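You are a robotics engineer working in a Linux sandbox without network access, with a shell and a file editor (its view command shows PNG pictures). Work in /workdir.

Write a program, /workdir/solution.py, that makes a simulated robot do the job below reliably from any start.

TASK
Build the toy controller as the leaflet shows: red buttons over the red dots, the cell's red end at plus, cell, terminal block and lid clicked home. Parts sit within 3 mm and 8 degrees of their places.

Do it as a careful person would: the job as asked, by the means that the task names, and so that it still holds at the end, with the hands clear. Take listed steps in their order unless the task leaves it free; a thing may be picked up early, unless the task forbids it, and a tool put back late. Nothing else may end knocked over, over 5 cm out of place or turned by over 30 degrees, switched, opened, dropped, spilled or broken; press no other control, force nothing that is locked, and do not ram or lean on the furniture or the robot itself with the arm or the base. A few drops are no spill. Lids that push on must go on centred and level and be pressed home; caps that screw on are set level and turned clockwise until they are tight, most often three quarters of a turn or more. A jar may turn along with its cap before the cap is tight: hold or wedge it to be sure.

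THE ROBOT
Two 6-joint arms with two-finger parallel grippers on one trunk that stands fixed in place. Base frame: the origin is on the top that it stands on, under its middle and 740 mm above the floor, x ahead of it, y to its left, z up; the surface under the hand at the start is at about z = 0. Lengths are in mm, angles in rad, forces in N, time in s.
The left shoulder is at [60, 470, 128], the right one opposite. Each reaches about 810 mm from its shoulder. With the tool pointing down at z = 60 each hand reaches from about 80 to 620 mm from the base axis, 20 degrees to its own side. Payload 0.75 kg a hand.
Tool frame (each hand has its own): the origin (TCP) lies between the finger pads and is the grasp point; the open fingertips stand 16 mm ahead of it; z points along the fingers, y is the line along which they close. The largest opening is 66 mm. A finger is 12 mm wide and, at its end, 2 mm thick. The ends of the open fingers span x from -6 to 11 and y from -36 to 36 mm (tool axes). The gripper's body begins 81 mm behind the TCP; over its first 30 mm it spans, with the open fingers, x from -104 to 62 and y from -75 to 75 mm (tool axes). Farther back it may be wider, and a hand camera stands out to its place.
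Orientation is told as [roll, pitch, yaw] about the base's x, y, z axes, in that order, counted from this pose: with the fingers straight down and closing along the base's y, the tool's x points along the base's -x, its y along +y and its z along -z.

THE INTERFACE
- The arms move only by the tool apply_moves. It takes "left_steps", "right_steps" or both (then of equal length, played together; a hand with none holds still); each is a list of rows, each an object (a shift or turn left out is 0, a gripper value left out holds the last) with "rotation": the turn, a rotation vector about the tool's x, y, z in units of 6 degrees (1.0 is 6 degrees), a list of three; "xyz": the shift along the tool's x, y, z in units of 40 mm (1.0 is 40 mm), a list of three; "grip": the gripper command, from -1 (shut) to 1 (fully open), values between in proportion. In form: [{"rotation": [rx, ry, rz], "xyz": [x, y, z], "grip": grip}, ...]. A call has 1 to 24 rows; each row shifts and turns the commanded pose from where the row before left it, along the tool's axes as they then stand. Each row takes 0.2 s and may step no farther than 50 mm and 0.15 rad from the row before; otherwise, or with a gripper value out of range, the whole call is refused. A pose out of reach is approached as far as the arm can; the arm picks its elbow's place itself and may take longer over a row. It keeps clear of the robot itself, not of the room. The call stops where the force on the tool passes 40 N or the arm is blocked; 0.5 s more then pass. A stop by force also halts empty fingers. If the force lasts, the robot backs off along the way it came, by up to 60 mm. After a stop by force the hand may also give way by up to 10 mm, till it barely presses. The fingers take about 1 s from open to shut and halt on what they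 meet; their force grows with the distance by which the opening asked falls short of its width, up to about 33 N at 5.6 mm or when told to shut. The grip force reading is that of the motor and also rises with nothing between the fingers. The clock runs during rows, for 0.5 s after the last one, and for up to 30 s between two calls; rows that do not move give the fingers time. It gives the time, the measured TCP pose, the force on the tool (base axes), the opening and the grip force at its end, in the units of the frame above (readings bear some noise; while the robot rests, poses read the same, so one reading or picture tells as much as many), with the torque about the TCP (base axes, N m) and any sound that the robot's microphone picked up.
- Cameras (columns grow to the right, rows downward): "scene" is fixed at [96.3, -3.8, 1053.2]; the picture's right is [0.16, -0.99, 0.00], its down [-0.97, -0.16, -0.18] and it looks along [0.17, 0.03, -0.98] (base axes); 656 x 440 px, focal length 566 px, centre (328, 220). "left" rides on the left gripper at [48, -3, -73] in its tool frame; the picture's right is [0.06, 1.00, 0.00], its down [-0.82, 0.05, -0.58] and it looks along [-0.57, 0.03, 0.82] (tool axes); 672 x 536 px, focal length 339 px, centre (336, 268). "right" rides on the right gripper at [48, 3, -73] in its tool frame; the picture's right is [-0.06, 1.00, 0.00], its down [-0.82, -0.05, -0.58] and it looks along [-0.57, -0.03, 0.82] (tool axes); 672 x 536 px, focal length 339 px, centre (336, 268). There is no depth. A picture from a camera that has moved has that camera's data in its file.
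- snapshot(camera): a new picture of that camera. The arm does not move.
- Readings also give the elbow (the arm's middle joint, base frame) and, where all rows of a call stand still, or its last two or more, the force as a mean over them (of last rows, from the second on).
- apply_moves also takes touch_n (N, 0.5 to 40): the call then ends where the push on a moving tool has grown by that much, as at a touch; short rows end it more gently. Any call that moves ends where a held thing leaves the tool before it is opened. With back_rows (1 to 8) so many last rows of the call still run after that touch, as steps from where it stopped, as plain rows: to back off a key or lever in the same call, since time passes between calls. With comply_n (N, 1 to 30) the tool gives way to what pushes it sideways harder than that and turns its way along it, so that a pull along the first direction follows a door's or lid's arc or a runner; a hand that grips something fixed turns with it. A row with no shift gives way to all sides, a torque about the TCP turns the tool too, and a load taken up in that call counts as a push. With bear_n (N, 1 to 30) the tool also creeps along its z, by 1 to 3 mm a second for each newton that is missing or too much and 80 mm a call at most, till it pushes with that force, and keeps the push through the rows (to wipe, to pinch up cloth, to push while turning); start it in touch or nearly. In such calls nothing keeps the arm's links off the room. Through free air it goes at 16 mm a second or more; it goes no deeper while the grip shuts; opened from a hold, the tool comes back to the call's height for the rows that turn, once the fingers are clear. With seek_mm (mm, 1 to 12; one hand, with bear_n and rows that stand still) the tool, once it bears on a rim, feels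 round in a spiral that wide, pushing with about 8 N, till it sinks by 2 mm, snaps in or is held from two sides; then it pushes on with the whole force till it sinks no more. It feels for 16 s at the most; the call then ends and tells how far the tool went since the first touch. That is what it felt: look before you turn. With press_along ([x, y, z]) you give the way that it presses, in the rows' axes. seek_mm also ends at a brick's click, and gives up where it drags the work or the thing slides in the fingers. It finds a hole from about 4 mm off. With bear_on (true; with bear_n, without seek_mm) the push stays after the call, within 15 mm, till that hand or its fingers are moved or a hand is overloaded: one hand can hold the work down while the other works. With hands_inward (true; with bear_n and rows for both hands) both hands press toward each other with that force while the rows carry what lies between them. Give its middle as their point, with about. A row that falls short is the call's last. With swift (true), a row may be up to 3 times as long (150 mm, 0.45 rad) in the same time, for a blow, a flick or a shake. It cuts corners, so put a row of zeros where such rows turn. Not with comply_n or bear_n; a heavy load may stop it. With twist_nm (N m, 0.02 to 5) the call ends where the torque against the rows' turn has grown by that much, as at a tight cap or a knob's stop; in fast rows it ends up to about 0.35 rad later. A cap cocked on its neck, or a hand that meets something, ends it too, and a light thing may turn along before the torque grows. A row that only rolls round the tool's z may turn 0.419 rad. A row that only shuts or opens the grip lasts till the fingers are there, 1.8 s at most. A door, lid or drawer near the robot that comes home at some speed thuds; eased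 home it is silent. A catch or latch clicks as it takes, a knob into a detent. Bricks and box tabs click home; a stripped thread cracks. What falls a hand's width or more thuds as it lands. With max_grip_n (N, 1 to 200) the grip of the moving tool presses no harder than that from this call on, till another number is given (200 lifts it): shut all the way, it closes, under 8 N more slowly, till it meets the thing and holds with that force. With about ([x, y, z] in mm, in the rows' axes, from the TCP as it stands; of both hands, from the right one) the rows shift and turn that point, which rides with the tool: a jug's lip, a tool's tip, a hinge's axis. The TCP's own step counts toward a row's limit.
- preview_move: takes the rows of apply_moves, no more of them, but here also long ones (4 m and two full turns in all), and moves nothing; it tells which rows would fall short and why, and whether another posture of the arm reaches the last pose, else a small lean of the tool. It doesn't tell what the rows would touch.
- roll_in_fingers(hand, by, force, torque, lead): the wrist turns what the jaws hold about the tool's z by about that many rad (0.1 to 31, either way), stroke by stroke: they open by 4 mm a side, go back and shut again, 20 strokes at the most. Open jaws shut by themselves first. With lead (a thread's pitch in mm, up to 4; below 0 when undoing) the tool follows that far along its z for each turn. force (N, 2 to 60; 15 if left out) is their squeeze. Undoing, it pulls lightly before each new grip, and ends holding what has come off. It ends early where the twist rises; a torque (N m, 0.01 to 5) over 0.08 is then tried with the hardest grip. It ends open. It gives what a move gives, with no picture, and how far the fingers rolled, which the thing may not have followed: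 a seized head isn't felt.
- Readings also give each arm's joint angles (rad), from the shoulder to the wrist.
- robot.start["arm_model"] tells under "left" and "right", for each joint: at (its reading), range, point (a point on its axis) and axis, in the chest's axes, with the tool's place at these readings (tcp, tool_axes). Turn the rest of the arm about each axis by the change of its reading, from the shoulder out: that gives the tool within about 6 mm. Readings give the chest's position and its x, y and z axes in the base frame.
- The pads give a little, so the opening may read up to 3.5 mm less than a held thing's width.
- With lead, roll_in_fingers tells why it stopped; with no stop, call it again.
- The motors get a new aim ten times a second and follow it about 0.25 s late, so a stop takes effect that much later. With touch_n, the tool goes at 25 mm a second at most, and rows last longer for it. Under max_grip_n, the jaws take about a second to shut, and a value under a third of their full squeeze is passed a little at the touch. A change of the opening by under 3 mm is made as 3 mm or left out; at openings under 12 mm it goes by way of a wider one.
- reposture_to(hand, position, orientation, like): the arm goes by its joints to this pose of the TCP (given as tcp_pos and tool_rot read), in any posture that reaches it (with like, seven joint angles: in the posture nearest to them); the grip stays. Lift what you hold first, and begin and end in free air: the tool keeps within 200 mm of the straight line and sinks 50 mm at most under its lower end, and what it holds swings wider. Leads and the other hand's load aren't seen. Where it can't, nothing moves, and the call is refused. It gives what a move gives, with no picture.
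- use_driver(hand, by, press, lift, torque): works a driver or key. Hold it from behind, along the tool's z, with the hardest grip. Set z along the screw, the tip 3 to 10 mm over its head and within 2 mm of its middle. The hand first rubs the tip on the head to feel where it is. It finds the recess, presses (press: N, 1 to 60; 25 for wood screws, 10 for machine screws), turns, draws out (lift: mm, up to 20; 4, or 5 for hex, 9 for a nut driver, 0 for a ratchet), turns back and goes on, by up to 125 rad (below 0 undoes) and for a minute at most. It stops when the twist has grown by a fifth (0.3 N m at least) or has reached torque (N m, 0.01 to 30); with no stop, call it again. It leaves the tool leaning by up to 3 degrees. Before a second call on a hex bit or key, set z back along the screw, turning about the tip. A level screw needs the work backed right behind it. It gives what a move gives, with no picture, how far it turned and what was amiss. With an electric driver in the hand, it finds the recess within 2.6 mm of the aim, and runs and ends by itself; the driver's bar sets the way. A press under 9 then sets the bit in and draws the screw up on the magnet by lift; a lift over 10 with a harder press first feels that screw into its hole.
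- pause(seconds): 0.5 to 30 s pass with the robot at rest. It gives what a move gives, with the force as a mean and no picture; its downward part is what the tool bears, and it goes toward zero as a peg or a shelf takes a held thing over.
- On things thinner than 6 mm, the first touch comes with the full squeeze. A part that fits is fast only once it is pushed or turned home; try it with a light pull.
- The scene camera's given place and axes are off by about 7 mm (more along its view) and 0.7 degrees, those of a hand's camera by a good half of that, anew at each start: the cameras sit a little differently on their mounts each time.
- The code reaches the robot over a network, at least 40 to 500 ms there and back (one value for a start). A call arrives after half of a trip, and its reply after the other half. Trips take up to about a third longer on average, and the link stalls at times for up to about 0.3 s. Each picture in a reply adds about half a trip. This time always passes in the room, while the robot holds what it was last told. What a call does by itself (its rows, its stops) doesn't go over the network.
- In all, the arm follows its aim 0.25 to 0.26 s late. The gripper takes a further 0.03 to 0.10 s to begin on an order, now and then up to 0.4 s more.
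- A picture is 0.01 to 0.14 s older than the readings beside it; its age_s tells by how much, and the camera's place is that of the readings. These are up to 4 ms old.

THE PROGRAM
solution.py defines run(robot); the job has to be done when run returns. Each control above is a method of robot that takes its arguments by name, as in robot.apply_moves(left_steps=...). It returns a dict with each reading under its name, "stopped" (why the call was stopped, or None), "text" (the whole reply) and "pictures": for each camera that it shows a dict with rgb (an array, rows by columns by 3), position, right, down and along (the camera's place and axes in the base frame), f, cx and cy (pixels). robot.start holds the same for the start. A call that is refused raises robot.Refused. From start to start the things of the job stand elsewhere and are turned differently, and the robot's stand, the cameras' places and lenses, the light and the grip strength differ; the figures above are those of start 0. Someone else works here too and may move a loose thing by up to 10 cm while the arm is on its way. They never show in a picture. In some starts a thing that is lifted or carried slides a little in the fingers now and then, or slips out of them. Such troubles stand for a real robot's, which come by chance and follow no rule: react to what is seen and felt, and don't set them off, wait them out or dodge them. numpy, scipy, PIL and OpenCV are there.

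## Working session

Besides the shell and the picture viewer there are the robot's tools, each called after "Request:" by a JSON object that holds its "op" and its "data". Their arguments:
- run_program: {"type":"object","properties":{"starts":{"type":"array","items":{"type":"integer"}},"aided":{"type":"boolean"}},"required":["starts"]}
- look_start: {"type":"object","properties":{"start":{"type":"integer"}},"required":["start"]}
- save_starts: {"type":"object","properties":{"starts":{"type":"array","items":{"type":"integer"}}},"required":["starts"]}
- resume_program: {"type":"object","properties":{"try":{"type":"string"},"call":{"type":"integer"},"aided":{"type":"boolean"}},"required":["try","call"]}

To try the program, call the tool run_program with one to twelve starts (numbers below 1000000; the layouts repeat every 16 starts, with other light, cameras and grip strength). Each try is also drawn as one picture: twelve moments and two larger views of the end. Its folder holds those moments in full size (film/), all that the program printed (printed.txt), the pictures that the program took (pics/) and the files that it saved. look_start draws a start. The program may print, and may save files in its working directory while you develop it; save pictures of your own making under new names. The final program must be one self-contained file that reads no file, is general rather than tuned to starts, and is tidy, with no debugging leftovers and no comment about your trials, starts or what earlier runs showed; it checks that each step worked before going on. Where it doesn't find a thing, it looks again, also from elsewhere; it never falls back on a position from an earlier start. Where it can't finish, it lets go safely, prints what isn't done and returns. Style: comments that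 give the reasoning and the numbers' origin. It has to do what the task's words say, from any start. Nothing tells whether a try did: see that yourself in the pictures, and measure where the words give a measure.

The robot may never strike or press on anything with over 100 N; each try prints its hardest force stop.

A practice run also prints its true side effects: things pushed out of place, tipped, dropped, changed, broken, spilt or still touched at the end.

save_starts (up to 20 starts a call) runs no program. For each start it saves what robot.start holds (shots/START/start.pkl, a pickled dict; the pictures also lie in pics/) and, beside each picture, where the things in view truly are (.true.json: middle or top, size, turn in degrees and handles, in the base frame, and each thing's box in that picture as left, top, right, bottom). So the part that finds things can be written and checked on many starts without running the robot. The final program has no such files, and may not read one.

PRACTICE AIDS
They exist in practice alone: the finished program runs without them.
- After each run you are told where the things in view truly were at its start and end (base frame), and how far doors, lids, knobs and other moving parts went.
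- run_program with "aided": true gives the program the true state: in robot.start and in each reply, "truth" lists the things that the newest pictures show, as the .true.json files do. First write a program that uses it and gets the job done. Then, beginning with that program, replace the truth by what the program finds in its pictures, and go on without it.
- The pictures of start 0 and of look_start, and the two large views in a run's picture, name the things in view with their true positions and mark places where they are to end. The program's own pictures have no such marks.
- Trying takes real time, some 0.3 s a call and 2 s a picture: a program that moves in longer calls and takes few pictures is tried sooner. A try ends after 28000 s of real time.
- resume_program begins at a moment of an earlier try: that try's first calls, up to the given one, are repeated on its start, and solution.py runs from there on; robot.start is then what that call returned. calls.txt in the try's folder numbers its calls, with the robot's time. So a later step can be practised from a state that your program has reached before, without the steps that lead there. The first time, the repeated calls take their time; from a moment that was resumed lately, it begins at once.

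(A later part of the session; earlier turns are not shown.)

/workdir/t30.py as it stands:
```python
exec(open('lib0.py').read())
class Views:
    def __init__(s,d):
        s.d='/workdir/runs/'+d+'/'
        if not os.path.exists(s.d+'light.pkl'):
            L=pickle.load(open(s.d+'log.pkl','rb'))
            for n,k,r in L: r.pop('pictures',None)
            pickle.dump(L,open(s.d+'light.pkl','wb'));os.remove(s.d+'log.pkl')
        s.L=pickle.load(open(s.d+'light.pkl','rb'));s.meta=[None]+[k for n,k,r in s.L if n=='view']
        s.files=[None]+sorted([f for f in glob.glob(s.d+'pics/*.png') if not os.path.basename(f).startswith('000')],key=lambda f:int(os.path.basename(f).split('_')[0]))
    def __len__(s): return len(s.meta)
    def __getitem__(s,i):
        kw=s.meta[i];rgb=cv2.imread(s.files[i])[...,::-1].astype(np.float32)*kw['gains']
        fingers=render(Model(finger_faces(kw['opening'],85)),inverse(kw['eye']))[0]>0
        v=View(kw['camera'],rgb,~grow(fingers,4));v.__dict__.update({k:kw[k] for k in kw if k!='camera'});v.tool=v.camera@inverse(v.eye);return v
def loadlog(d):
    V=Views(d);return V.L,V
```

```bash
cd /workdir && cat src/f_arm.py src/g_plan.py
```

```text
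# ----------------------------------------------------------------------------- one arm

class Trouble(Exception):
    """A step went wrong; the job looks again and takes that step afresh."""


def between(a, b, share):
    return nudged(a, share * difference(b, a))


def rows_needed(a, b, mm, rad):
    step = difference(b, a)
    return max(1, int(np.ceil(max(norm(step[:3]) / mm, norm(step[3:]) / rad))))


class Link:
    """The robot's controls, with refusals turned into trouble and the clicks that it hears counted."""

    def __init__(self, robot):
        self.robot, self.start, self.clicks = robot, robot.start, 0

    def call(self, control, **arguments):
        try:
            reply = getattr(self.robot, control)(**arguments)
        except self.robot.Refused as refusal:
            raise Trouble(f"the robot refused a move: {refusal}") from None
        self.clicks += any(sound in str(reply.get("heard")) for sound in ("snap", "click"))
        return reply


# How far each joint's aim must lie beyond its reading for each N mm that it is to press with (rad).
JOINT_GIVE = np.array([10, 4.3, 4.3, 12, 10, 45]) / 1e6


class Arm:
    """Moves one hand to true poses, allowing for its joints' friction, and takes its pictures."""

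    def __init__(self, link, side):
        self.link, self.side = link, side
        self.calibration = Calibration(side)
        self.gains = np.ones(3, np.float32)
        self.held = None
        self.read(link.start)
        self.aim, self.heading, self.in_step = self.q, np.zeros(6), False
        # Each joint comes to rest off its aim by: bias + give * load - friction * way it last went.
        self.lag_terms = np.c_[[0, 1, 1.5, 0, 0, 0], [0, 2.5, 2.4, 0, 2.3, 0], [5, 11, 8.8, 2.2, 3, 4.8]] / 1000
        self.lag_doubt = np.array([np.diag([0.003, 0.001, 0.3 * friction]) ** 2 for friction in self.lag_terms[:, 2]])

    def read(self, reply):
        """The joint angles and the tool's pose are read with independent noise, so both are used."""
        axes = Rotation.from_euler("xyz", reply[f"{self.side}_tool_rot"]).as_matrix() @ FINGERS_DOWN
        angles = np.delete(reply[f"{self.side}_joint angles"], 2) * JOINT_SIGN[self.side]
        other = solve_joints(self.side, pose(reply[f"{self.side}_tcp_pos"], axes))
        self.q = self.reading = np.where(abs(other - angles) < 0.01, (angles + other) / 2, angles)
        self.opening, self.reply = reply[f"{self.side}_opening"], reply

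    @property
    def tool(self):
        return self.calibration.tool(self.q)

    def lag_features(self, q, heading):
        return np.c_[np.ones(6), joint_loads(self.side, q), -heading]

    def lag(self, q, heading):
        return (self.lag_terms * self.lag_features(q, heading)).sum(1)

    def learn_lag(self, joints):
        features, surprise = self.lag_features(self.q, self.heading), self.q - self.aim - self.lag(self.q, self.heading)
        for j in np.nonzero(joints)[0]:
            spread = self.lag_doubt[j] @ features[j]
            gain = spread / (features[j] @ spread + 0.002 ** 2)
            self.lag_terms[j] += gain * surprise[j]
            self.lag_doubt[j] -= np.outer(gain, spread)

    def jump(self, q):
        """Goes to an absolute aim, which also tells us again what the robot's own aim is."""
        heading = np.sign(q - self.q)
        aim = q - self.lag(q, heading)
        T = chain(self.side, aim)[0]
        self.read(self.link.call(
            "reposture_to", hand=self.side, position=T[:3, 3].tolist(), like=np.insert(aim * JOINT_SIGN[self.side], 2, 0).tolist(),
            orientation=Rotation.from_matrix(T[:3, :3] @ FINGERS_DOWN).as_euler("xyz").tolist()))
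        self.aim, self.heading, self.in_step = aim, heading, not self.reply["stopped"]

    def play(self, aims, opening=None):
        """Sends the rows that lead from the present aim through these. Gives why they stopped short, or None."""
        rows, corners = [], [chain(self.side, aim)[0] for aim in [self.aim] + aims]
        for a, b in zip(corners, corners[1:]):
            n = rows_needed(a, b, 49, 0.148)
            for k in range(n):
                step = inverse(between(a, b, k / n)) @ between(a, b, (k + 1) / n)
                rows.append({"xyz": (step[:3, 3] / 40).tolist(), "rotation": (rotvec(step[:3, :3]) / (6 * DEG)).tolist()})
        if opening is not None:
            rows[0]["grip"] = grip_value(opening)
        for k in range(0, len(rows), 24):
            self.read(self.link.call("apply_moves", **{f"{self.side}_steps": rows[k:k + 24]}))
            short = [words for words in ("out of reach", "would meet") if words in self.reply["text"]]
            if self.reply["stopped"] or short:
                self.aim, self.heading, self.in_step = self.q, np.zeros(6), False
                return self.reply["stopped"] or short[0]
        self.aim = aims[-1]
        return None

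    def follow(self, goals, opening=None, onward=False, free=True):
        """Passes through these joint readings, one a row. Gives why it stopped short, or None.

        `onward` is for a short move that goes on from the last one, and `free` for one that touches nothing.
        """
        if not self.in_step:
            with contextlib.suppress(Trouble):
                self.jump(self.q)
        start, q, heading, aims = self.q, self.q, self.heading, []
        # What the lag's model missed stays much the same while a joint goes on a little the same way.
        unexplained = onward * (start - self.aim - self.lag(start, heading))
        for goal in goals:
            moves = abs(goal - q) > 0.0007
            heading, q = np.where(moves, np.sign(goal - q), heading), np.where(moves, goal, q)
            unexplained = unexplained * (heading == self.heading)
            aims.append(q - self.lag(q, heading) - unexplained * np.exp(-((q - start) / 0.1) ** 2))
        why = self.play(aims, opening)
        if not why:
            self.heading = heading
            if self.in_step and free:
                self.learn_lag((abs(q - start) > 0.01) & (abs(self.q - q) < 0.02))
        return why

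    def bear(self, point, forces):
        """Presses at a point with these forces (N), one a row, and lets up again.

        The soft joints act as springs, so an aim beyond the touch sets the force and its direction.
        The robot's own bear_n only sets the downward part, and shoves sideways half as hard.
        """
        _, axes, at = chain(self.side, self.q)
        base = self.calibration.base
        bends = JOINT_GIVE * (np.array(forces) @ base[:3, :3] @ np.cross(axes, apply(inverse(base), point) - at).T)
        friction = self.lag_terms[:, 2] * (np.clip(bends / 0.002, -1, 1) - self.heading)
        start = self.aim
        if not self.play(list(start + bends + friction)):
            self.play([start])

    def joints(self, tool):
        q = self.calibration.joints(tool)
        if np.isnan(q).any():
            raise Trouble("a pose is out of reach")
        return q

    def straight(self, start, goal, mm):
        n = rows_needed(start, goal, mm, 0.11)
        return [self.joints(between(start, goal, (k + 1) / n)) for k in range(n)]

    def grip(self, opening):
        self.read(self.link.call("apply_moves", **{f"{self.side}_steps": [{"grip": grip_value(opening)}]}))

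    def find_fingertips(self, pictures):
        """Corrects the camera's mount. In the mean of several pictures only the fingers stay sharp."""
        nominal = NOMINAL_EYE[self.side]
        self.calibration.mount = shifted(nominal, -fingertip_shift(np.mean(pictures, 0, np.float32), nominal))
        self.calibration.set(self.calibration.errors)

    def look(self):
        picture = self.link.call("snapshot", camera=self.side)["pictures"][self.side]
        told = solve_joints(self.side, pose(picture["position"], np.c_[picture["right"], picture["down"], picture["along"]])
                            @ inverse(NOMINAL_EYE[self.side]))
        reading = np.where(abs(told - self.reading) < 0.01, (told + self.reading) / 2, self.reading)
        rgb = np.asarray(picture["rgb"], np.float32)
        camera, doubt = self.calibration.predict(reading)
        fingers = render(Model(finger_faces(self.opening, 85)), inverse(self.calibration.eye))[0] > 0
        usable = ~grow(fingers, 4)
        mat = bare_mat(rgb, ~grow(fingers, 10), camera, min(doubt, 30))
        if mat.sum() > 4000:
            self.gains = MAT_COLOUR / np.maximum(np.median(rgb[mat], 0), 10)
        found = camera_from_grid(rgb, ~grow(~mat, 3), camera, doubt > 2)
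        rgb, self.q = rgb * self.gains, reading
        if found:
            measured, covariance = found
            if doubt > 4:
                shift = squares_off(rgb, measured)
            else:
                shift = np.round((camera[:3, 3] - measured[:3, 3]) / GRID_PITCH) * GRID_PITCH * [1, 1, 0]
            if shift is not None and norm(measured[:3, 3] + shift - camera[:3, 3]) < 5 + 3 * doubt:
                self.calibration.learn(reading, shifted(measured, shift), covariance)
                camera = self.calibration.weighed(reading, shifted(measured, shift), covariance)
                self.q = self.joints(camera @ inverse(self.calibration.eye))
        view = View(camera, rgb, usable)
        view.doubt = self.calibration.predict(reading)[1]
        return view


def grip_value(opening):
    return float(np.clip(2 * opening / WIDE_OPEN - 1, -1, 1))


# ----------------------------------------------------------------------------- room for the hand

def finger_points():
    """Points on both fingers: their place with the jaws shut, and their share of the way out."""
    points = []
    for back in (0, 3, 7, 12, 18, 25, 33, 42, 52, 64, 78):
        x0, x1, thick = finger_section(TIP - back)
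        for x, s in itertools.product(np.linspace(x0, x1, 4 if back < 20 else 3), (-1, 1)):
            points += [(x, s * thick, TIP - back, s, 1), (x, s * thick / 2, TIP - back, s, 0.5)]
            if back < 10:
                points.append((x, s * 1.5, TIP - back, s, 0))
    return np.array(points, np.float32)


FINGER_POINTS = finger_points()
# The underside of the gripper's body with the camera, and its sides up toward the wrist.
BODY_POINTS = np.array(
    [(x, y, -81) for x in np.linspace(-104, 30, 9) for y in np.linspace(-75, 75, 9) if x > -50 or abs(y) < 60]
    + [(x, y, z) for x in (46, 62) for y in (-25, 0, 25) for z in (-78, -111)]
    + [(x, y, z) for x, y in ((-104, 0), (60, 0), (0, -75), (0, 75)) for z in (-111, -150)], np.float32)
GAP = 4.5       # between each open finger and the part; the hand arrives within about 2 mm


class Room:
    """Heights of all that the hand must keep clear of, widened for the fingers and for the body."""

    def __init__(self, heights, margin=1):
        self.heights, self.for_fingers, self.for_body = heights, widen(heights, margin), widen(heights, margin + 9)

    def over(self, tools, points, heights):
        placed = points @ tools[:, :3, :3].astype(np.float32).swapaxes(1, 2) + tools[:, None, :3, 3].astype(np.float32)
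        return (placed[..., 2] - height_at(heights, placed)).min(1)

    def clearance(self, tools, widths, gap=GAP):
        """How far each tool pose may sink before it touches; the body is given 7 mm more."""
        fingers = np.tile(FINGER_POINTS[:, :3], (len(tools), 1, 1))
        fingers[..., 1] += FINGER_POINTS[:, 3] * (np.reshape(widths, (-1, 1)) / 2 + gap * FINGER_POINTS[:, 4])
        return np.minimum(self.over(tools, fingers, self.for_fingers), self.over(tools, BODY_POINTS, self.for_body) - 7)


def strain(arm, tools):
    """A cost that grows toward the joints' limits, where the arm is least exact; infinite beyond."""
    q = arm.calibration.rough_joints(tools)
    spare = np.nan_to_num(np.minimum(q - JOINT_LOW, JOINT_HIGH - q), nan=-1)
    cost = np.exp(-abs(spare) / [0.1, 0.1, 0.2, 0.1, 0.05, 0.15]) @ [1, 1, 2, 1, 1, 1]
    straight_wrist = 3 * np.exp(-abs(q[..., 4]) / 0.2)
    return np.where((spare > 0).all(-1), cost + straight_wrist, np.inf)


def raised(tools, by):
    return tools + pose(by * UP) - np.eye(4)


# ----------------------------------------------------------------------------- grasps

class Grasps:
    """The ways to hold a kind of part: tool poses in the part's frame, with widths and costs."""

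    def __init__(self, pairs):
        """Each pair of faces is (frame, width, half length, half height); the jaws close along its y."""
        rows = []
        for frame, width, half_x, half_z in pairs:
            face = np.array([(x, 0, z) for x in np.arange(0.5 - half_x, half_x) for z in np.arange(0.5 - half_z, half_z)])
            slides = (0, -0.4 * half_x, 0.4 * half_x) if half_x > 10 else (0,)
            for angle, turn, depth, slide in itertools.product(np.arange(36) * 10 * DEG, (0, np.pi), (-1.5, 0, 1.5, 3, 4.5), slides):
                tool = pose([slide, 0, 0], ry(angle) @ rz(turn)) @ pose([-TIP_MIDDLE, 0, depth - TIP])
                x, _, z = apply(inverse(tool), face).T
                # The fingers must have a hold even if they come 1.5 mm short.
                held = (z < TIP - 1.5) & (x > finger_section(z)[0]) & (x < finger_section(z)[1])
                if held.sum() >= 15:
                    cost = 22 / held.sum() + 0.05 * abs(face[held, 0].mean()) + 0.03 * abs(slide) + 0.004 * width
                    rows.append((frame @ tool, width, cost))
        self.tools, self.widths, self.costs = (np.array(column) for column in zip(*rows))


ACROSS, LENGTHWISE, FROM_TOP = np.eye(4), pose(axes=rz(QUARTER)), pose(axes=rx(QUARTER))
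# Round things touch the fingers along a line, taken as a strip 4 mm wide. No finger goes on a button.
GRASPS = {SWITCH: Grasps([(ACROSS, 9.7, 14, 8), (LENGTHWISE, 27.8, 5, 8)]),
          TERMINAL: Grasps([(ACROSS, 10.8, 11, 7.5), (LENGTHWISE, 21.8, 5.5, 7.5), (FROM_TOP, 14.8, 11, 5.5)]),
          PAD: Grasps([(ACROSS, 13, 11, 4), (LENGTHWISE, 22, 6.5, 4), (shifted(FROM_TOP, -6 * UP), 20, 5, 2)]),
          CELL: Grasps([(ACROSS, 14.1, 15, 2)]),
          LID: Grasps([(pose([0, 0, 7.25], rz(k * 15 * DEG)), 21.8, 2, 7) for k in range(12)])}
HOVER = 45.0
STOP_COST = 1.5
# How a part may be put down on the way, and the extra cost where it is apt to topple or roll.
PUT_DOWN = {SWITCH: zip(ON_ANY_FACE, (0, 0, 0, 1, 1)), TERMINAL: zip(ON_ANY_FACE, (0, 0, 0, 1, 1, 0)),
            PAD: [(rx(QUARTER), 0), (rx(-QUARTER), 0), (rx(np.pi), 0), (np.eye(3), 3)], CELL: [(np.eye(3), 3)], LID: []}
PUT_DOWN = {kind: list(ways) for kind, ways in PUT_DOWN.items()}


def grasp_costs(kind, poses, arms, room, tilt_weight):
    """cost[pose, arm, grasp] of having the hand on a part that lies at one of these poses."""
    grasps = GRASPS[kind]
    costs = np.full((len(poses), len(arms), len(grasps.tools)), np.inf)
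    for row, where in zip(costs, poses):
        tools = where @ grasps.tools
        tilt = np.arccos(np.clip(-tools[:, 2, 2], -1, 1))
        few = np.nonzero((tilt < 56 * DEG) & (abs(tools[:, 2, 1]) < 0.65))[0]
        reach = np.array([np.maximum(strain(arm, tools[few]), strain(arm, raised(tools[few], HOVER))) for arm in arms])
        reached = np.isfinite(reach).any(0)
        few, reach = few[reached], reach[:, reached]
        if len(few):
            clear = room.clearance(tools[few], grasps.widths[few])
            cost = tilt_weight * (tilt[few] / (40 * DEG)) ** 2 + 3 * np.exp(-np.maximum(clear, -5) / 1.2)
            row[:, few] = reach + np.where(clear > -1, cost + 2 * abs(tools[few, 2, 1]), np.inf)
    return costs


def free_spots(room, part):
    """Bare, level spots for putting a part down: some near it, some before the housing for both hands."""
    spots = [(x, -112) for x in range(-105, 106, 35)]
    spots += sorted(itertools.product((-300, -255, -210, -165, 160, 210, 260, 300), (-45, 20, 90, 130)),
                    key=lambda spot: norm(spot - (part.where[:2, 3] + [0, 30]) / 2))
    disc = np.array(list(itertools.product(range(-26, 27, 2), repeat=2)))
    disc = disc[norm(disc) < 27]
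    level = [(*spot, height_at(room.heights, np.array(spot))) for spot in spots
             if np.ptp(height_at(room.heights, spot + disc)) < 0.5]
    return [spot for spot in level if spot[1] < MAT_Y[0]] + [spot for spot in level if spot[1] > MAT_Y[0]][:4]


def stops_for(part, room):
    """The poses in which a part may be put down, and their extra costs."""
    kind = part.kind
    ways = [(pose([x, y, z - (kind.edges @ rest[2]).min()], rz(k * 30 * DEG) @ rest), cost)
            for x, y, z in free_spots(room, part) for rest, cost in PUT_DOWN[kind] for k in range(12)]
    return [stop for stop, _ in ways], np.array([cost for _, cost in ways])


class Plan:
    """The next carry of a part: with which arm and grasp, and to which pose (a place's, or a stop's)."""

    def __init__(self, cost, part, arm, grasp, goal, place=None):
        self.cost, self.part, self.arm, self.goal, self.place = cost, part, arm, goal, place
        self.grasp, self.tool, self.width = grasp, GRASPS[part.kind].tools[grasp], GRASPS[part.kind].widths[grasp]


def plan_carry(part, places, arms, room, with_stops):
    """The cheapest way to any of the places: straight there, or by stops that turn the part or hand it over."""
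    kind = part.kind
    goals = [(place, way) for place in places for way in place.ways]
    blocked = room.over(np.array([raised(place.seat, place.depth) for place, _ in goals]), kind.edges, room.heights) < -3
    taking = grasp_costs(kind, [part.where], arms, room, 0.3)[0] + GRASPS[kind].costs + part.grudge(arms)
    fitting = grasp_costs(kind, [way for _, way in goals], arms, room, 1.2)
    fitting[blocked] = np.inf
    onward, targets = fitting, goals
    stops, extra = stops_for(part, room) if with_stops else ([], None)
    if stops:
        at_stops = grasp_costs(kind, stops, arms, room, 0.3)
        for _ in range(3):
            rest_of_way = (at_stops + GRASPS[kind].costs + onward.min(0)).min((1, 2)) + extra + STOP_COST
            onward = np.concatenate([fitting, at_stops + rest_of_way[:, None, None]])
        targets = goals + [(None, stop) for stop in stops]
    total = taking + onward
    target, arm, grasp = np.unravel_index(total.argmin(), total.shape)
    return Plan(total.min(), part, arms[arm], grasp, targets[target][1], targets[target][0])


# ----------------------------------------------------------------------------- the places

class Place:
    """Where a part belongs. Its underside meets the rim `depth` over its seat; it is let go `short` of it."""

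    def __init__(self, name, kind, seat, depth, short=0.0, clicks=False):
        self.name, self.kind, self.seat, self.depth, self.short, self.clicks = name, kind, seat, depth, short, clicks
        self.turns = [np.eye(4)] + [pose(axes=rz(np.pi))] * (kind in (LID, PAD))
        self.ways = [raised(seat, short) @ turn for turn in self.turns]


LID_SEAT = pose([0, 0, WALL_TOP + 2])
BUTTON_TOP = FLOOR + 18.4
SIDES = ["left"] * 4 + ["right"] * 4
SWITCH_PLACES = [Place(f"{side} switch {k % 4 + 1}", SWITCH, arm @ pose([23, 0, FLOOR + 7.9]), POCKET_TOP - FLOOR)
                 for k, (side, arm) in enumerate(zip(SIDES, ARMS_OF_CROSSES))]
PAD_PLACES = [Place(f"{side} key pad {k % 4 + 1}", PAD, arm @ pose([30, 0, BUTTON_TOP + 16], rz(QUARTER)), 9.8, 1.5)
              for k, (side, arm) in enumerate(zip(SIDES, ARMS_OF_CROSSES))]
# The leaflet's steps. The cell is let go early, since the fingers would meet the rails of its holder.
STEPS = [[Place("cell", CELL, pose([0, -24, FLOOR + 7]), 11.0, 3.0, clicks=True)],
         [Place("terminal block", TERMINAL, pose([0, 24, FLOOR + 7.4]), 5.0, clicks=True)],
         SWITCH_PLACES[:4], SWITCH_PLACES[4:], [Place("lid", LID, LID_SEAT, LID_HEIGHT - 2, clicks=True)],
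         PAD_PLACES[:4], PAD_PLACES[4:]]
```

```bash
cd /workdir && sed -n 1,250p src/h_job.py
```

```text
# ----------------------------------------------------------------------------- the job

def nearest_way(kind, where, to):
    """Of the poses that look the same as `where`, the one most like `to`."""
    if kind is CELL:
        local = where[:3, :3].T @ to[:3, 2]
        return where @ pose(axes=rx(np.arctan2(-local[1], local[2])))
    ways = [where] + [where @ pose(axes=rz(np.pi))] * (kind in (LID, PAD))
    return min(ways, key=lambda way: norm(difference(way, to)[3:]))


FINGERTIPS = pose([TIP_MIDDLE, 0, TIP])
FIXED = 1e-4        # the doubt of what a fit must leave alone
# Five newtons more down and three round and round: enough to slide down a lead-in against the
# joints' friction, and well short of the nine that drag the mat.
WIGGLE = [[0, 0, -2], [0, 0, -5]] + [rz(k * 45 * DEG) @ [3, 0, -5] for k in range(16)] + [[0, 0, -5]] * 2


class Hold:
    """A part in the fingers: the plan that it was taken for, and its pose in the tool's frame."""

    def __init__(self, plan, in_hand):
        self.part, self.grasp, self.width, self.in_hand = plan.part, plan.grasp, plan.width, in_hand


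class Job:
    def __init__(self, robot):
        self.link, self.scene = Link(robot), Scene()
        self.arms = [Arm(self.link, side) for side in SHOULDER]
        self.working = None
        self.lid = LID_SEAT

    # ------------------------------------------------------------------------- getting about

    def parking(self, arm):
        """Out of the other arm's way, high over its own end of the table."""
        s = np.sign(SHOULDER[arm.side][1])
        return solve_joints(arm.side, pose([300, 400 * s, 150], rz(-0.28 * s) @ FINGERS_DOWN))

    def park(self):
        if self.working:
            self.travel(self.working, self.working.calibration.tool(self.parking(self.working)))
            self.working = None

    def move(self, arm, goals, opening=None, **options):
        why = arm.follow(goals, opening, **options)
        if arm.held and arm.opening < arm.held.width / 3:
            raise Trouble(f"the {arm.held.part.kind.name} has left the fingers")
        if why:
            raise Trouble(f"the {arm.side} arm stopped: {why}")

    def slide(self, arm, goal, mm=8, opening=None):
        self.move(arm, arm.straight(arm.tool, goal, mm), opening)

    def lower(self, arm, goal, mm, free=True):
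        """The last bit of a way down, in short rows."""
        self.move(arm, arm.straight(arm.tool, goal, mm), onward=True, free=free)

    def travel(self, arm, goal, opening=None):
        """Turns the joints evenly to the goal, lifting the hand wherever it would pass too low."""
        if self.working not in (None, arm):
            self.park()
        self.working = arm
        start, end = arm.q, arm.joints(goal)
        n = int(max(abs(end - start).max() / 0.12, norm((goal - arm.tool)[:3, 3]) / 38)) + 1
        path = np.array([arm.calibration.tool(start + (end - start) * k / n) for k in range(n + 1)])
        room = Room(self.scene.heights(), 8)
        clear = room.clearance(path, max(arm.opening, opening or 0), 0)
        if arm.held:
            clear = np.minimum(clear, room.over(path, apply(arm.held.in_hand, arm.held.part.kind.edges), room.for_fingers))
        # A short hop needs no more room than it has at its ends.
        lifts = np.clip((20 if n > 2 else min(20, clear[0], clear[-1])) - clear, 0, 150)
        lifts = np.max([np.r_[lifts[1:], 0], lifts, np.r_[0, lifts[:-1]]], 0)
        lifts = (lifts - 12 * abs(np.arange(n + 1) - np.arange(n + 1)[:, None])).max(1)
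        poses = [raised(T, lift) for T, lift in zip(path[:-1], lifts)][int(lifts[0] < 2):]
        poses += [raised(goal, lift) for lift in np.arange(lifts[-1], 2, -12)]
        goals = [np.clip(q, JOINT_LOW - 0.1, JOINT_HIGH + 0.03) for q in map(arm.calibration.joints, poses) if np.isfinite(q).all()]
        # The last row is short, so that the soft arm doesn't swing past its goal.
        self.move(arm, goals + [end + 0.2 * (([start] + goals)[-1] - end), end], opening)

    # ------------------------------------------------------------------------- looking

    def viewpoint(self, arm, point, distance, sight):
        """A tool pose from which the camera sees the point, clear of the fingers, and its cost."""
        room, options = Room(self.scene.heights(), 8), []
        axes = np.array([rz(k * 15 * DEG) @ ry(pitch * DEG) @ FINGERS_DOWN for k in range(24) for pitch in range(-45, 46, 15)])
        for share, row in itertools.product((1, 0.8, 1.2), (140, 60, 210)):
            line = axes @ arm.calibration.eye[:3, :3] @ unit(rays([(CENTRE[0], row)])[0])
            tools = np.tile(np.eye(4), (len(axes), 1, 1))
            tools[:, :3, :3], tools[:, :3, 3] = axes, point - share * distance * line - axes @ arm.calibration.eye[:3, 3]
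            turning = np.nan_to_num(abs(arm.calibration.rough_joints(tools) - arm.q).max(1))
            cost = strain(arm, tools) + 0.4 * turning + 2 * abs(share - 1) + abs(row - 140) / 200
            cost += (4 if distance > 200 else 20) * (1 - line @ sight)
            cost[room.clearance(tools, WIDE_OPEN, 0) < 25] = np.inf
            options.append((cost.min(), tools[cost.argmin()]))
        return min(options, key=lambda option: option[0])

    def look_at(self, arms, point, distance, sight=-UP, focus=None):
        options = [(*self.viewpoint(arm, np.array(point, float), distance, sight), arm) for arm in arms]
        cost, tool, arm = min(options, key=lambda option: option[0] + (option[2] is not self.working))
        if np.isfinite(cost):
            self.travel(arm, tool, WIDE_OPEN)
            view = arm.look()
            if view.doubt < 4:
                self.scene.update(view, focus)
                return view
        return None

    def get_bearings(self, arm):
        """Looks at the housing from all round till the arm knows where it stands."""
        s = -np.sign(SHOULDER[arm.side][1])
        for k in range(12):
            self.look_at([arm], [s * (20 + 50 * (k % 2)), 20 * (k % 3) - 10 * (k // 3), 15], 250 - 12 * (k // 2))
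            if len(arm.calibration.sightings) >= 2:
                self.scene.base = arm.calibration.base
                return
        raise Trouble(f"the {arm.side} hand's camera doesn't find the housing")

    def survey(self, arm, round_=0, till=None):
        """Looks over this arm's half of the table; each round does so from other places."""
        s = -np.sign(SHOULDER[arm.side][1])
        shift = rz(2.4 * round_) @ [40.0 * min(round_, 1), 0, 0]
        for x, y in ((150, -80), (320, -70), (330, 60), (180, 50), (310, 180), (170, 190), (20, 170), (20, -70)):
            if not (till and self.scene.loose(till)):
                self.look_at([arm], np.array([s * x, y, 15]) + shift, 250 - 20 * (round_ % 3), rot(shift / 150) @ -UP)

    def search(self, kind, round_):
        """Looks for a part of this kind: first round where one went missing, then everywhere."""
        spots = [spot for missed, spot in self.scene.missed if missed is kind][-2:]
        self.scene.missed = [entry for entry in self.scene.missed if entry[0] is not kind]
        for spot, k in itertools.product(spots[::-1], range(4)):
            if not self.scene.loose(kind):
                self.look_at(self.arms, spot * [1, 1, 0] + rz(2.1 * k) @ [60 * (k > 0), 0, 15], 230)
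        for arm in self.arms[::-1 if kind is PAD else 1]:
            self.survey(arm, round_, kind)

    # ------------------------------------------------------------------------- taking and putting

    def choose(self, places):
        kind = places[0].kind
        rooms = {part: Room(self.scene.heights(part)) for part in self.scene.loose(kind)}
        plans = [plan_carry(part, places, self.arms, room, False) for part, room in rooms.items()]
        for plan in plans:
            plan.cost += 2 * max(0, 0.8 - plan.part.merit) + 0.3 * (plan.arm is not self.working)
        if min(plan.cost for plan in plans) > 2.8:
            def handiness(part):
                taking = grasp_costs(kind, [part.where], self.arms, rooms[part], 0.3)[0] + part.grudge(self.arms)
                return taking.min() + 2 * (part.where[2, 2] < 0.7) + 2 * max(0, 0.8 - part.merit) - 2 * part.on_its_way
            for part in sorted(rooms, key=handiness):
                plans.append(plan_carry(part, places, self.arms, rooms[part], True))
                if np.isfinite(plans[-1].cost):
                    break
        return min(plans, key=lambda plan: plan.cost)

    def approach(self, plan):
        """Hovers over the part and looks. Gives the tool's pose for the grasp, or None if the part isn't as thought."""
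        arm, old = plan.arm, plan.part
        self.travel(arm, raised(old.where @ plan.tool, HOVER), plan.width + 2 * GAP + 8)
        self.scene.update(arm.look(), old)
        for part in self.scene.loose(old.kind):
            where = nearest_way(old.kind, part.where, old.where)
            change = difference(where, old.where)
            if part is not old and norm(change[:3]) < 9 and norm(change[3:]) < 12 * DEG:
                part.where, plan.part = where, part
                tool = where @ plan.tool
                if Room(self.scene.heights(part)).clearance(tool[None], plan.width)[0] > -1.5:
                    return tool
        old.failures.append((arm, old.where @ plan.tool))
        return None

    def take(self, plan, tool):
        arm, part = plan.arm, plan.part
        part.failures.append((arm, tool))       # struck out once the part has been set down well
        # The fingers come in along the faces that they are to hold.
        way_in = UP - tool[:3, 1] * tool[2, 1]
        over = shifted(tool, 22 * way_in)
        self.move(arm, arm.straight(arm.tool, over, 12) + arm.straight(over, shifted(tool, 9 * way_in), 7), plan.width + 2 * GAP)
        self.lower(arm, tool, 3.1)
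        miss = (arm.tool @ FINGERTIPS - tool @ FINGERTIPS)[:3, 3]
        note("take", part.kind.name, miss)
        if 1.2 < miss[2] < 4:
            self.lower(arm, raised(arm.tool, -miss[2]), 1)
        elif miss[2] >= 4:
            raise Trouble(f"the fingers don't get down beside the {part.kind.name}")
        arm.grip(0)
        note("opening", arm.opening, plan.width, arm.reply[f"{arm.side}_grasp_force"])
        where = self.see_grasped(plan, tool) if plan.width - 4.5 < arm.opening < plan.width + 2 else None
        if where is None:
            arm.grip(max(arm.opening, plan.width) + 2 * GAP)
            raise Trouble(f"the fingers don't hold the {part.kind.name} as they should")
        self.scene.parts.remove(part)
        arm.held = Hold(plan, inverse(arm.tool) @ where)
        self.slide(arm, shifted(arm.tool, 24 * way_in), 8)

    def see_grasped(self, plan, tool):
        """The pose of a part that has just been gripped, or None if it doesn't look as it should.

        The jaws have centred the part and squared it to their faces, and it still rests on the
        ground. That leaves its shift along the faces, which a single picture tells well.
        """
        arm, part, view = plan.arm, plan.part, plan.arm.look()
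        y = arm.tool[:3, 1]
        where = nudged(part.where, np.r_[y * ((arm.tool @ inverse(plan.tool) - part.where)[:3, 3] @ y),
                                         np.cross(tool[:3, 1], y)])
        along = unit(np.cross(y, UP))
        doubt = [2, 1, FIXED, FIXED, FIXED, 0.03] if part.kind is LID else [2] + [FIXED] * 5
        found = fit(part.kind.model, where, [view], doubt, (4, 3, 2, 2, 1, 1, 0, 0), np.c_[along, np.cross(UP, along), UP])
        self.scene.weigh(view)
        note("at grasp", difference(inverse(arm.tool) @ found, inverse(plan.tool)) * [1, 1, 1, 57, 57, 57], (found - where)[:3, 3] @ along, merit_of(part.kind, found, view), misfit(part.kind.model, found, view))
        return found if merit_of(part.kind, found, view) > 0.3 else None

    def see_held(self, arm, view):
        """The held part's pose. It is changed only if the picture shows that the part has slid."""
        kind, expected = arm.held.part.kind, arm.tool @ arm.held.in_hand
        # The wide lid shows its whole pose in one picture; a small part only its place in the picture.
        doubt = [2, 0.5, 2, 0.02, 0.1, 0.05] if kind is LID else [FIXED, 0.3, 3, FIXED, FIXED, FIXED]
        where = fit(kind.model, expected, [view], doubt, (4, 3, 2, 2, 1, 1, 1, 0, 0), arm.tool[:3, :3])
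        note("held", difference(inverse(arm.tool) @ where, arm.held.in_hand) * [1, 1, 1, 57, 57, 57], misfit(kind.model, where, view), misfit(kind.model, expected, view))
        if kind is not LID and (norm((where - expected)[:3, 3]) < 1.2
                                or misfit(kind.model, where, view) > misfit(kind.model, expected, view) - 0.06):
            return expected
        arm.held.in_hand = inverse(arm.tool) @ where
        return where

    def let_go(self, arm, where, place=None):
        """Opens the fingers on a part that now lies at `where`, and lifts them clear."""
        part, width, arm.held = arm.held.part, arm.held.width, None
        part.where, part.place, part.views, part.inspections, part.presses = where, place, [], 0, 0
        self.scene.parts.append(part)
        arm.grip(width + 2 * GAP)
        self.slide(arm, raised(arm.tool, HOVER), 12)

    def put_down(self, arm, where):
        part = arm.held.part
        self.travel(arm, raised(where, 22) @ inverse(arm.held.in_hand))
        self.see_held(arm, arm.look())
        goal = where @ inverse(arm.held.in_hand)
        self.slide(arm, raised(goal, 7), 8)
        self.lower(arm, raised(goal, -0.5), 2.6, free=False)
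        note("put down", (arm.tool @ arm.held.in_hand - where)[:3, 3])
        part.on_its_way = True
        self.let_go(arm, where)
        self.scene.update(arm.look(), part)

    def set_aside(self, arm):
        """Puts the held part on a free spot, or else back where it was taken."""
        part, room = arm.held.part, Room(self.scene.heights())
        stops, extra = stops_for(part, room)
```

```bash
cd /workdir && sed -n 250,470p src/h_job.py
```

```text
        stops, extra = stops_for(part, room)
        costs = grasp_costs(part.kind, stops, [arm], room, 0.3)[:, 0, arm.held.grasp] + extra
        self.put_down(arm, stops[costs.argmin()] if np.isfinite(costs).any() else part.where)

    # ------------------------------------------------------------------------- fitting

    def seat_in_view(self, place, view, where):
        """Where the view shows the place's seat to be, going by the walls round it. Its part is at `where`."""
        on_lid = place.kind is PAD
        model, frame, seen = (LID.model, LID_SEAT, self.lid) if on_lid else (HOUSING, np.eye(4), np.eye(4))
        middle = place.seat[:3, 3] * [1, 1, 0] + UP * (0 if on_lid else POCKET_TOP)
        near = [face for face in model.faces if norm(face[0].mean(0) - middle) < 48 or place.kind is LID]
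        hiding = [(part.kind.model, part.where) for part in self.scene.parts if part.place and (part.kind is PAD) == on_lid]
        found = fit(Model(moved(near, pose(-middle))), seen @ pose(middle), [view.without((place.kind.model, where), *hiding)],
                    [0.7, 0.7, FIXED, FIXED, FIXED, 0.002], (2, 1, 1, 0))
        note("fixture", difference(found, seen @ pose(middle))[:2], view.doubt)
        return nearest_way(place.kind, found @ pose(-middle) @ inverse(frame) @ place.seat, where)

    def sight_held(self, arm, place, in_the_open=True):
        """Takes a picture and gives the poses of the held part and of its seat."""
        view = arm.look()
        where = self.see_held(arm, view) if in_the_open or place.kind is LID else arm.tool @ arm.held.in_hand
        return where, self.seat_in_view(place, view, where)

    def line_up(self, arm, place, aside):
        """Brings the part to just over the rim of its place. Gives how high it then is over its seat.

        Friction makes small corrections erratic. So each try backs off and comes down with every
        joint going the same way as before; the arm then errs alike, and the error can be trimmed off.
        """
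        edges = place.kind.edges
        foot = edges[edges[:, 2] < edges[:, 2].min() + 0.3]
        over = aside * unit(np.cross(arm.tool[:3, 1], UP)) + (place.depth + 2.5) * UP
        _, seat = self.sight_held(arm, place)
        tool = shifted(seat, over) @ inverse(arm.held.in_hand)
        back = arm.joints(raised(tool, 8)) - arm.joints(tool)
        back, trim = np.copysign(np.maximum(abs(back), 0.008), back), np.zeros(6)
        for k in range(6):
            goal = arm.joints(tool) + trim
            self.move(arm, [goal + share * back for share in (1.2, 1, 0.6, 0.3, 0.1, 0)], free=False)
            where, seat = self.sight_held(arm, place)
            gaps = apply(where, foot) - apply(shifted(seat, over), foot)
            note("align", k, difference(where, shifted(seat, over)) * [1, 1, 1, 57, 57, 57], abs(gaps[:, :2]).max())
            if abs(gaps[:, :2]).max() < 0.5 + 0.1 * k and np.ptp(gaps[:, 2]) < 1.5:
                break
            if gaps[:, 2].min() > 5 and k > 0:
                raise Trouble(f"something is in the way of the {place.kind.name}")
            trim += (arm.joints(tool) - arm.q) * (0.8 if k == 0 else 0.5)
            tool = shifted(seat, over) @ inverse(arm.held.in_hand)
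        return (where - seat)[2, 3]

    def set_in(self, arm, place):
        """Lowers the held part into its place, and gives the seat's pose.

        What is least sure is the part's shift along the fingers' faces, so later tries aim to either side.
        """
        clicks = self.link.clicks
        for aside in (0, 0, 1.2, -1.2):
            height = self.line_up(arm, place, aside)
            self.lower(arm, raised(arm.tool, place.short - height - 0.7 * (place.kind is not PAD)), 2, free=False)
            for wiggled in (False, True):
                where, seat = self.sight_held(arm, place, in_the_open=False)
                error = difference(where, seat)
                note("down", wiggled, error * [1, 1, 1, 57, 57, 57], arm.reply[f"{arm.side}_ft_force"], self.link.clicks - clicks)
                enough = place.depth / 2 + 0.3 if wiggled else max(place.short + 1.5, place.depth / 3)
                if self.link.clicks > clicks or error[2] < enough and norm(error[3:]) < 5 * DEG:
                    return seat
                if not wiggled:
                    arm.bear(where[:3, 3], WIGGLE)
            self.slide(arm, raised(arm.tool, place.depth + 8), 6)
        raise Trouble(f"the {place.kind.name} doesn't go into its place")

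    def push_home(self, arm, point, clicks):
        """Pushes down harder and harder till a click is heard. The parts take 8 to 15 N."""
        for force in (10, 16, 22, 28):
            if self.link.clicks == clicks:
                arm.bear(point, [-share * force * UP for share in (0.3, 0.6, 0.8, 1, 1, 1)])
                note("push", force, (arm.tool @ FINGERTIPS)[:3, 3], self.link.clicks - clicks)

    def insert(self, plan):
        arm, part, place = plan.arm, plan.part, plan.place
        high = max(place.depth + 12, WALL_TOP + 6 - place.seat[2, 3] - part.kind.edges[:, 2].min())
        self.travel(arm, raised(plan.goal, high - place.short) @ inverse(arm.held.in_hand))
        clicks, seat = self.link.clicks, raised(plan.goal, -place.short)
        try:
            seat = self.set_in(arm, place)
            if place.clicks and not place.short:
                self.push_home(arm, seat[:3, 3], clicks)
        except Trouble:
            if self.link.clicks == clicks:      # what has clicked is never pulled at: the housing would come along
                raise
        part.clicked = self.link.clicks > clicks
        self.let_go(arm, seat, place)

    def press(self, part):
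        """Presses on the middle of the part's top with the shut fingers till it clicks."""
        top = part.where[:3, 3] + UP * part.kind.model.points[:, 2].max()
        # The tips' long side lies across the part, where it can't slip off a round back.
        tools = np.array([pose(top, rz(s * QUARTER) @ FINGERS_DOWN) @ inverse(FINGERTIPS) for s in (-1, 1)])
        costs = [strain(arm, tools) + 0.3 * (arm is not self.working) for arm in self.arms]
        a, k = np.unravel_index(np.argmin(costs), (2, 2))
        arm, tool, clicks = self.arms[a], tools[k], self.link.clicks
        part.presses += 1
        self.travel(arm, raised(tool, 22), 0)
        arm.look()
        self.slide(arm, raised(tool, 10), 6)
        self.lower(arm, tool, 3, free=False)
        self.push_home(arm, top, clicks)
        part.clicked = self.link.clicks > clicks
        self.slide(arm, raised(arm.tool, HOVER), 12)

    def inspect(self, step):
        """Looks at a step's parts from two sides. One that doesn't sit right counts as loose again."""
        parts = [part for part in self.scene.parts if part.place in step]
        middle = np.mean([place.seat[:3, 3] for place in step], 0)
        views = [self.look_at(self.arms, middle, 190 if step[0].kind is LID else 150, unit(np.array([x, -0.1, -1])))
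                 for x in (-0.35, 0.35)]
        if None in views:
            raise Trouble("the work can't be looked at")
        for part in parts:
            place, part.place = part.place, None
            others = [(other.kind.model, other.where) for other in parts if other is not part]
            seat = self.seat_in_view(place, views[-1], part.where)
            where = fit(part.kind.model, seat, [view.without(*others) for view in views],
                        [1, 1, 2, 0.1, 0.1, 0.05], (4, 3, 2, 2, 1, 1, 0))
            self.scene.parts.remove(part)
            for view in views:
                self.scene.weigh(view)
            self.scene.parts.append(part)
            merit = np.mean([merit_of(part.kind, where, view) for view in views])
            error = difference(nearest_way(part.kind, where, seat), seat)
            note("RESULT", place.name, error * [1, 1, 1, 57, 57, 57], merit, part.clicked)
            # The task allows 3 mm and 8 degrees; a part caught on a lead-in stands 2 mm high or more.
            if merit > 0.4 and (part.clicked or norm(error[:3]) < 2.5 and error[2] < 1.6 and norm(error[3:]) < 8 * DEG):
                part.place = place
                if part.kind is LID:
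                    self.lid = nearest_way(LID, where, LID_SEAT)
            part.where = where
        return not self.open_places(step)

    # ------------------------------------------------------------------------- the whole

    def recover(self, troubles):
        """After trouble: lifts the hand clear, puts down what it still holds, and looks at the spot."""
        arm = self.working
        if arm is None:
            return
        spot = (arm.tool @ FINGERTIPS)[:3, 3]
        if arm.held and arm.opening < arm.held.width / 3:
            self.scene.missed.append((arm.held.part.kind, spot))
            arm.held = None
        if spot[2] < 80:
            with contextlib.suppress(Trouble):
                self.slide(arm, raised(arm.tool, 40), 10)
        if troubles > 1:
            arm.jump(self.parking(arm))
        if arm.held:
            self.set_aside(arm)
        self.look_at(self.arms, spot * [1, 1, 0] + 15 * UP, 210)

    def advance(self, places, attempt):
        """Does the next thing toward filling one of these places."""
        kind = places[0].kind
        if not self.scene.loose(kind):
            return self.search(kind, attempt + 1)
        plan = self.choose(places)
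        part, sight = plan.part, plan.part.wanted_sight()
        note("PLAN", kind.name, part.where[:3, 3], part.where[2, :3], part.merit, plan.arm.side, plan.place and plan.place.name, plan.cost, sight, plan.arm.reply["t"], plan.width, np.arccos(-(plan.goal @ plan.tool)[2, 2]) * 57)
        if sight is not None or not np.isfinite(plan.cost):
            part.inspections += 1
            return self.look_at(self.arms, part.where[:3, 3], 160, -UP if sight is None else sight, part)
        tool = self.approach(plan)
        if tool is not None:
            self.take(plan, tool)
            if plan.place:
                self.insert(plan)
            else:
                plan.part.failures.clear()
                self.put_down(plan.arm, plan.goal)

    def open_places(self, step):
        return [place for place in step if not any(part.place is place for part in self.scene.parts)]

    def do_step(self, step):
        """Works at one step of the leaflet till it is seen to be done, or the tries are used up."""
        troubles = 0
        for attempt in range(10 * len(step) + 12):
            try:
                if troubles:
                    self.recover(troubles)
                troubles = 0
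                unheard = [part for part in self.scene.parts
                           if part.place in step and part.place.clicks and not part.clicked and part.presses < 2]
                if self.open_places(step):
                    self.advance(self.open_places(step), attempt)
                elif unheard:
                    self.press(unheard[0])
                elif self.inspect(step):
                    return True
            except Trouble as trouble:
                note("TROUBLE", trouble)
                troubles += 1
        return False

    def work(self):
        for arm in self.arms:
            arm.find_fingertips([self.link.start["pictures"][arm.side]["rgb"]])
            arm.jump(self.parking(arm))
        for arm in self.arms[::-1]:
            self.get_bearings(arm)
            self.survey(arm)
        note("found", [sum(p.kind is kind for p in self.scene.parts) for kind in (CELL, TERMINAL, SWITCH, LID, PAD)])
        for step in STEPS:
            if not self.do_step(step):
                break
        self.park()
```

```bash
cd /workdir && cp -r src src_ctx6 && cat ed.py t22.py t55.py tl.py && ls runs | tail -20
```

```text
def sub(path,*pairs):
    p='/workdir/'+path;s=open(p).read()
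    for a,b in zip(pairs[::2],pairs[1::2]):
        assert s.count(a)==1,(path,s.count(a),a[:80]);s=s.replace(a,b)
    open(p,'w').write(s)
def between_marks(path,a,b,new):
    p='/workdir/'+path;s=open(p).read();i=s.index(a);j=s.index(b,i) if b else len(s)
    open(p,'w').write(s[:i]+new+s[j:])
exec(open('slib.py').read())
class FakeArm:
    def __init__(s,side,base): s.side=side;s.calibration=Calibration(side);s.calibration.base=base
KINDS={K.name:K for K in(CELL,TERMINAL,SWITCH,LID,PAD)}
def load(k):
    V=survey(k);arms=[FakeArm(h,[v for v in V if v.side==h][0].base) for h in('left','right')]
    sc=Scene();sc.base=arms[0].calibration.base;sc.parts=[Part(KINDS[n],w) for n,w in pickle.load(open('v/scene%d.pkl'%k,'rb'))];sc.cloth_votes,sc.leaflet_feet=pickle.load(open('v/surr%d.pkl'%k,'rb'))
    sc.leaflet_feet=[f[1] if np.ndim(f) else f for f in sc.leaflet_feet]
    return sc,arms
def tilt(T): return int(round(np.arccos(np.clip(-T[2,2],-1,1))/DEG))
def simulate(k):
    sc,arms=load(k);out=[];t0=time.process_time()
    for step in STEPS:
        places=list(step);kind=places[0].kind;n=0
        while places and n<14:
            n+=1;rooms={p:Room(sc.heights(p)) for p in sc.loose(kind)}
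            plans=sorted([plan_carry(p,places,arms,rooms[p],False) for p in sc.loose(kind)],key=lambda p:p.cost);plan=plans[0]
            if plan.cost>2.8:
                cand=sorted(sc.loose(kind),key=lambda p:(grasp_costs(kind,[p.where],arms,rooms[p],.3)[0]+GRASPS[kind].costs).min()+3*(p.where[2,2]<.7)-2*getattr(p,'moved',0))
                plan=min([plan,plan_carry(cand[0],places,arms,rooms[cand[0]],True)],key=lambda p:p.cost)
            if not np.isfinite(plan.cost): out.append('STUCK %s %s'%(kind.name,[p.where[:3,3].round().tolist() for p in sc.loose(kind)]));break
            out.append('%s%s:%s%d/%d%s=%.1f'%(kind.name[0],'' if plan.place else '~',plan.arm.side[0].upper(),tilt(plan.part.where@plan.tool),tilt(plan.goal@plan.tool),'w' if plan.width>20 else '',plan.cost))
            plan.part.where=plan.goal;plan.part.place=plan.place;plan.part.moved=1
            if plan.place: places.remove(plan.place)
    print(k,'yh %.0f'%inverse(arms[0].calibration.base)[1,3],' '.join(out),'%.0fs'%(time.process_time()-t0),flush=True)
if __name__=='__main__':
    for k in sys.argv[1:]: simulate(int(k))
exec(open('tl.py').read())
L,V=loadlog(sys.argv[1])
print([t for t in L[0][2]['truth'] if 'lid' in t['name']])
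sc=Scene();ims=[]
_m=merit_of
def merit_of(kind,where,view):
    m=_m(kind,where,view)
    if kind is LID: print('    lid merit',where[:3,3].round(1),round(float(m),2))
    return m
for i in range(1,23):
    v=V[i];sc.weigh(v);sc.find_lid(v,None)
    P=np.array([-5,121,20.]);u=project(v.camera,P)
    print(i,v.side,v.good,v.camera[:3,3].round(),u.round(),len(sc.parts))
    if i in (13,14,15,21,22):
        ims.append(np.vstack([tile(v,P,130,400,label=i),tile(View(v.camera,np.repeat((v.likeness['wood'][...,None]+1)*100,3,2),v.usable),P,130,400)]))
mont(ims,'/tmp/m.png',5,0.8)
exec(open('/workdir/t30.py').read())
KINDS={k.name:k for k in (CELL,TERMINAL,SWITCH,PAD,LID)}
def tile(v,point=None,r=30,size=360,model=None,where=None,label='',gain=None):
    if point is None and v.held:
        where=v.camera@inverse(v.eye)@v.held[1] if where is None else where;model=KINDS[v.held[0]].model;point=where[:3,3]
    if point is None: point=(v.camera@inverse(v.eye)@pose([3.5,0,16]))[:3,3]
    c=project(v.camera,np.array(point,float));R=int(r*FOCAL/norm(v.camera[:3,3]-point))
    c=np.clip(c,R,np.array(SIZE)-R);win=(int(c[0])-R,int(c[1])-R,int(c[0])+R,int(c[1])+R);s=size/(2*R)
    im=cv2.resize(zoom(v.rgb,win,1,gain),(size,size),interpolation=cv2.INTER_CUBIC)
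    if model is not None: outline(im,model,inverse(v.camera)@where,s,win,(0,255,255))
    cv2.putText(im,str(label),(3,16),0,.55,(255,255,255),2);return im
def replay(L,side):
    """yields (snapshot count, name, kwargs, reply, aims of the rows, reading)"""
    s=0;T=None
    for nm,k,r in L:
        if nm=='snapshot': s+=1
        if nm=='reposture_to' and k['hand']==side:
            T=pose(k['position'],Rotation.from_euler('xyz',k['orientation']).as_matrix()@FINGERS_DOWN);aims=[solve_joints(side,T)]
        elif nm=='apply_moves' and side+'_steps' in k and T is not None:
            aims=[]
            for x in k[side+'_steps']:
                T=T@pose(np.array(x.get('xyz',[0,0,0.]))*40,rot(np.array(x.get('rotation',[0,0,0.]))*6*DEG));aims.append(solve_joints(side,T))
        else: continue
        yield s,nm,k,r,np.array(aims),np.delete(r[side+'_joint angles'],2)*JOINT_SIGN[side]
def ortho(v,xr,yr,z,s=10,step=5,O=np.eye(4)):
    X,Y=np.meshgrid((np.arange(xr[0]*s,xr[1]*s)+.5)/s,-(np.arange(-yr[1]*s,-yr[0]*s)+.5)/s)
    P=apply(O,np.c_[X.ravel(),Y.ravel(),np.full(X.size,z)]);u=(project(v.camera,P)-.5).astype(np.float32).reshape(*X.shape,2)
    im=cv2.remap(v.rgb[:,:,::-1].copy(),u[...,0],u[...,1],cv2.INTER_CUBIC)
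    im=np.clip(im*(235/np.percentile(im,99)),0,255).astype(np.uint8)
    for x in range(int(np.ceil(xr[0]/step))*step,xr[1],step):
        for y in range(int(np.ceil(yr[0]/step))*step,yr[1],step): cv2.circle(im,(int((x-xr[0])*s),int((yr[1]-y)*s)),1,(255,0,255),-1)
        if x%5==0: cv2.putText(im,str(x),(int((x-xr[0])*s)-8,12),0,.45,(0,255,255),1)
    return im
012_start9
013_start0
013_start1
013_start3
013_start4
013_start8
013_start9
014_start11
015_start0
015_start1
015_start3
015_start4
015_start8
016_start11
016_start14
016_start2
016_start5
016_start6
016_start7
017_start6
```

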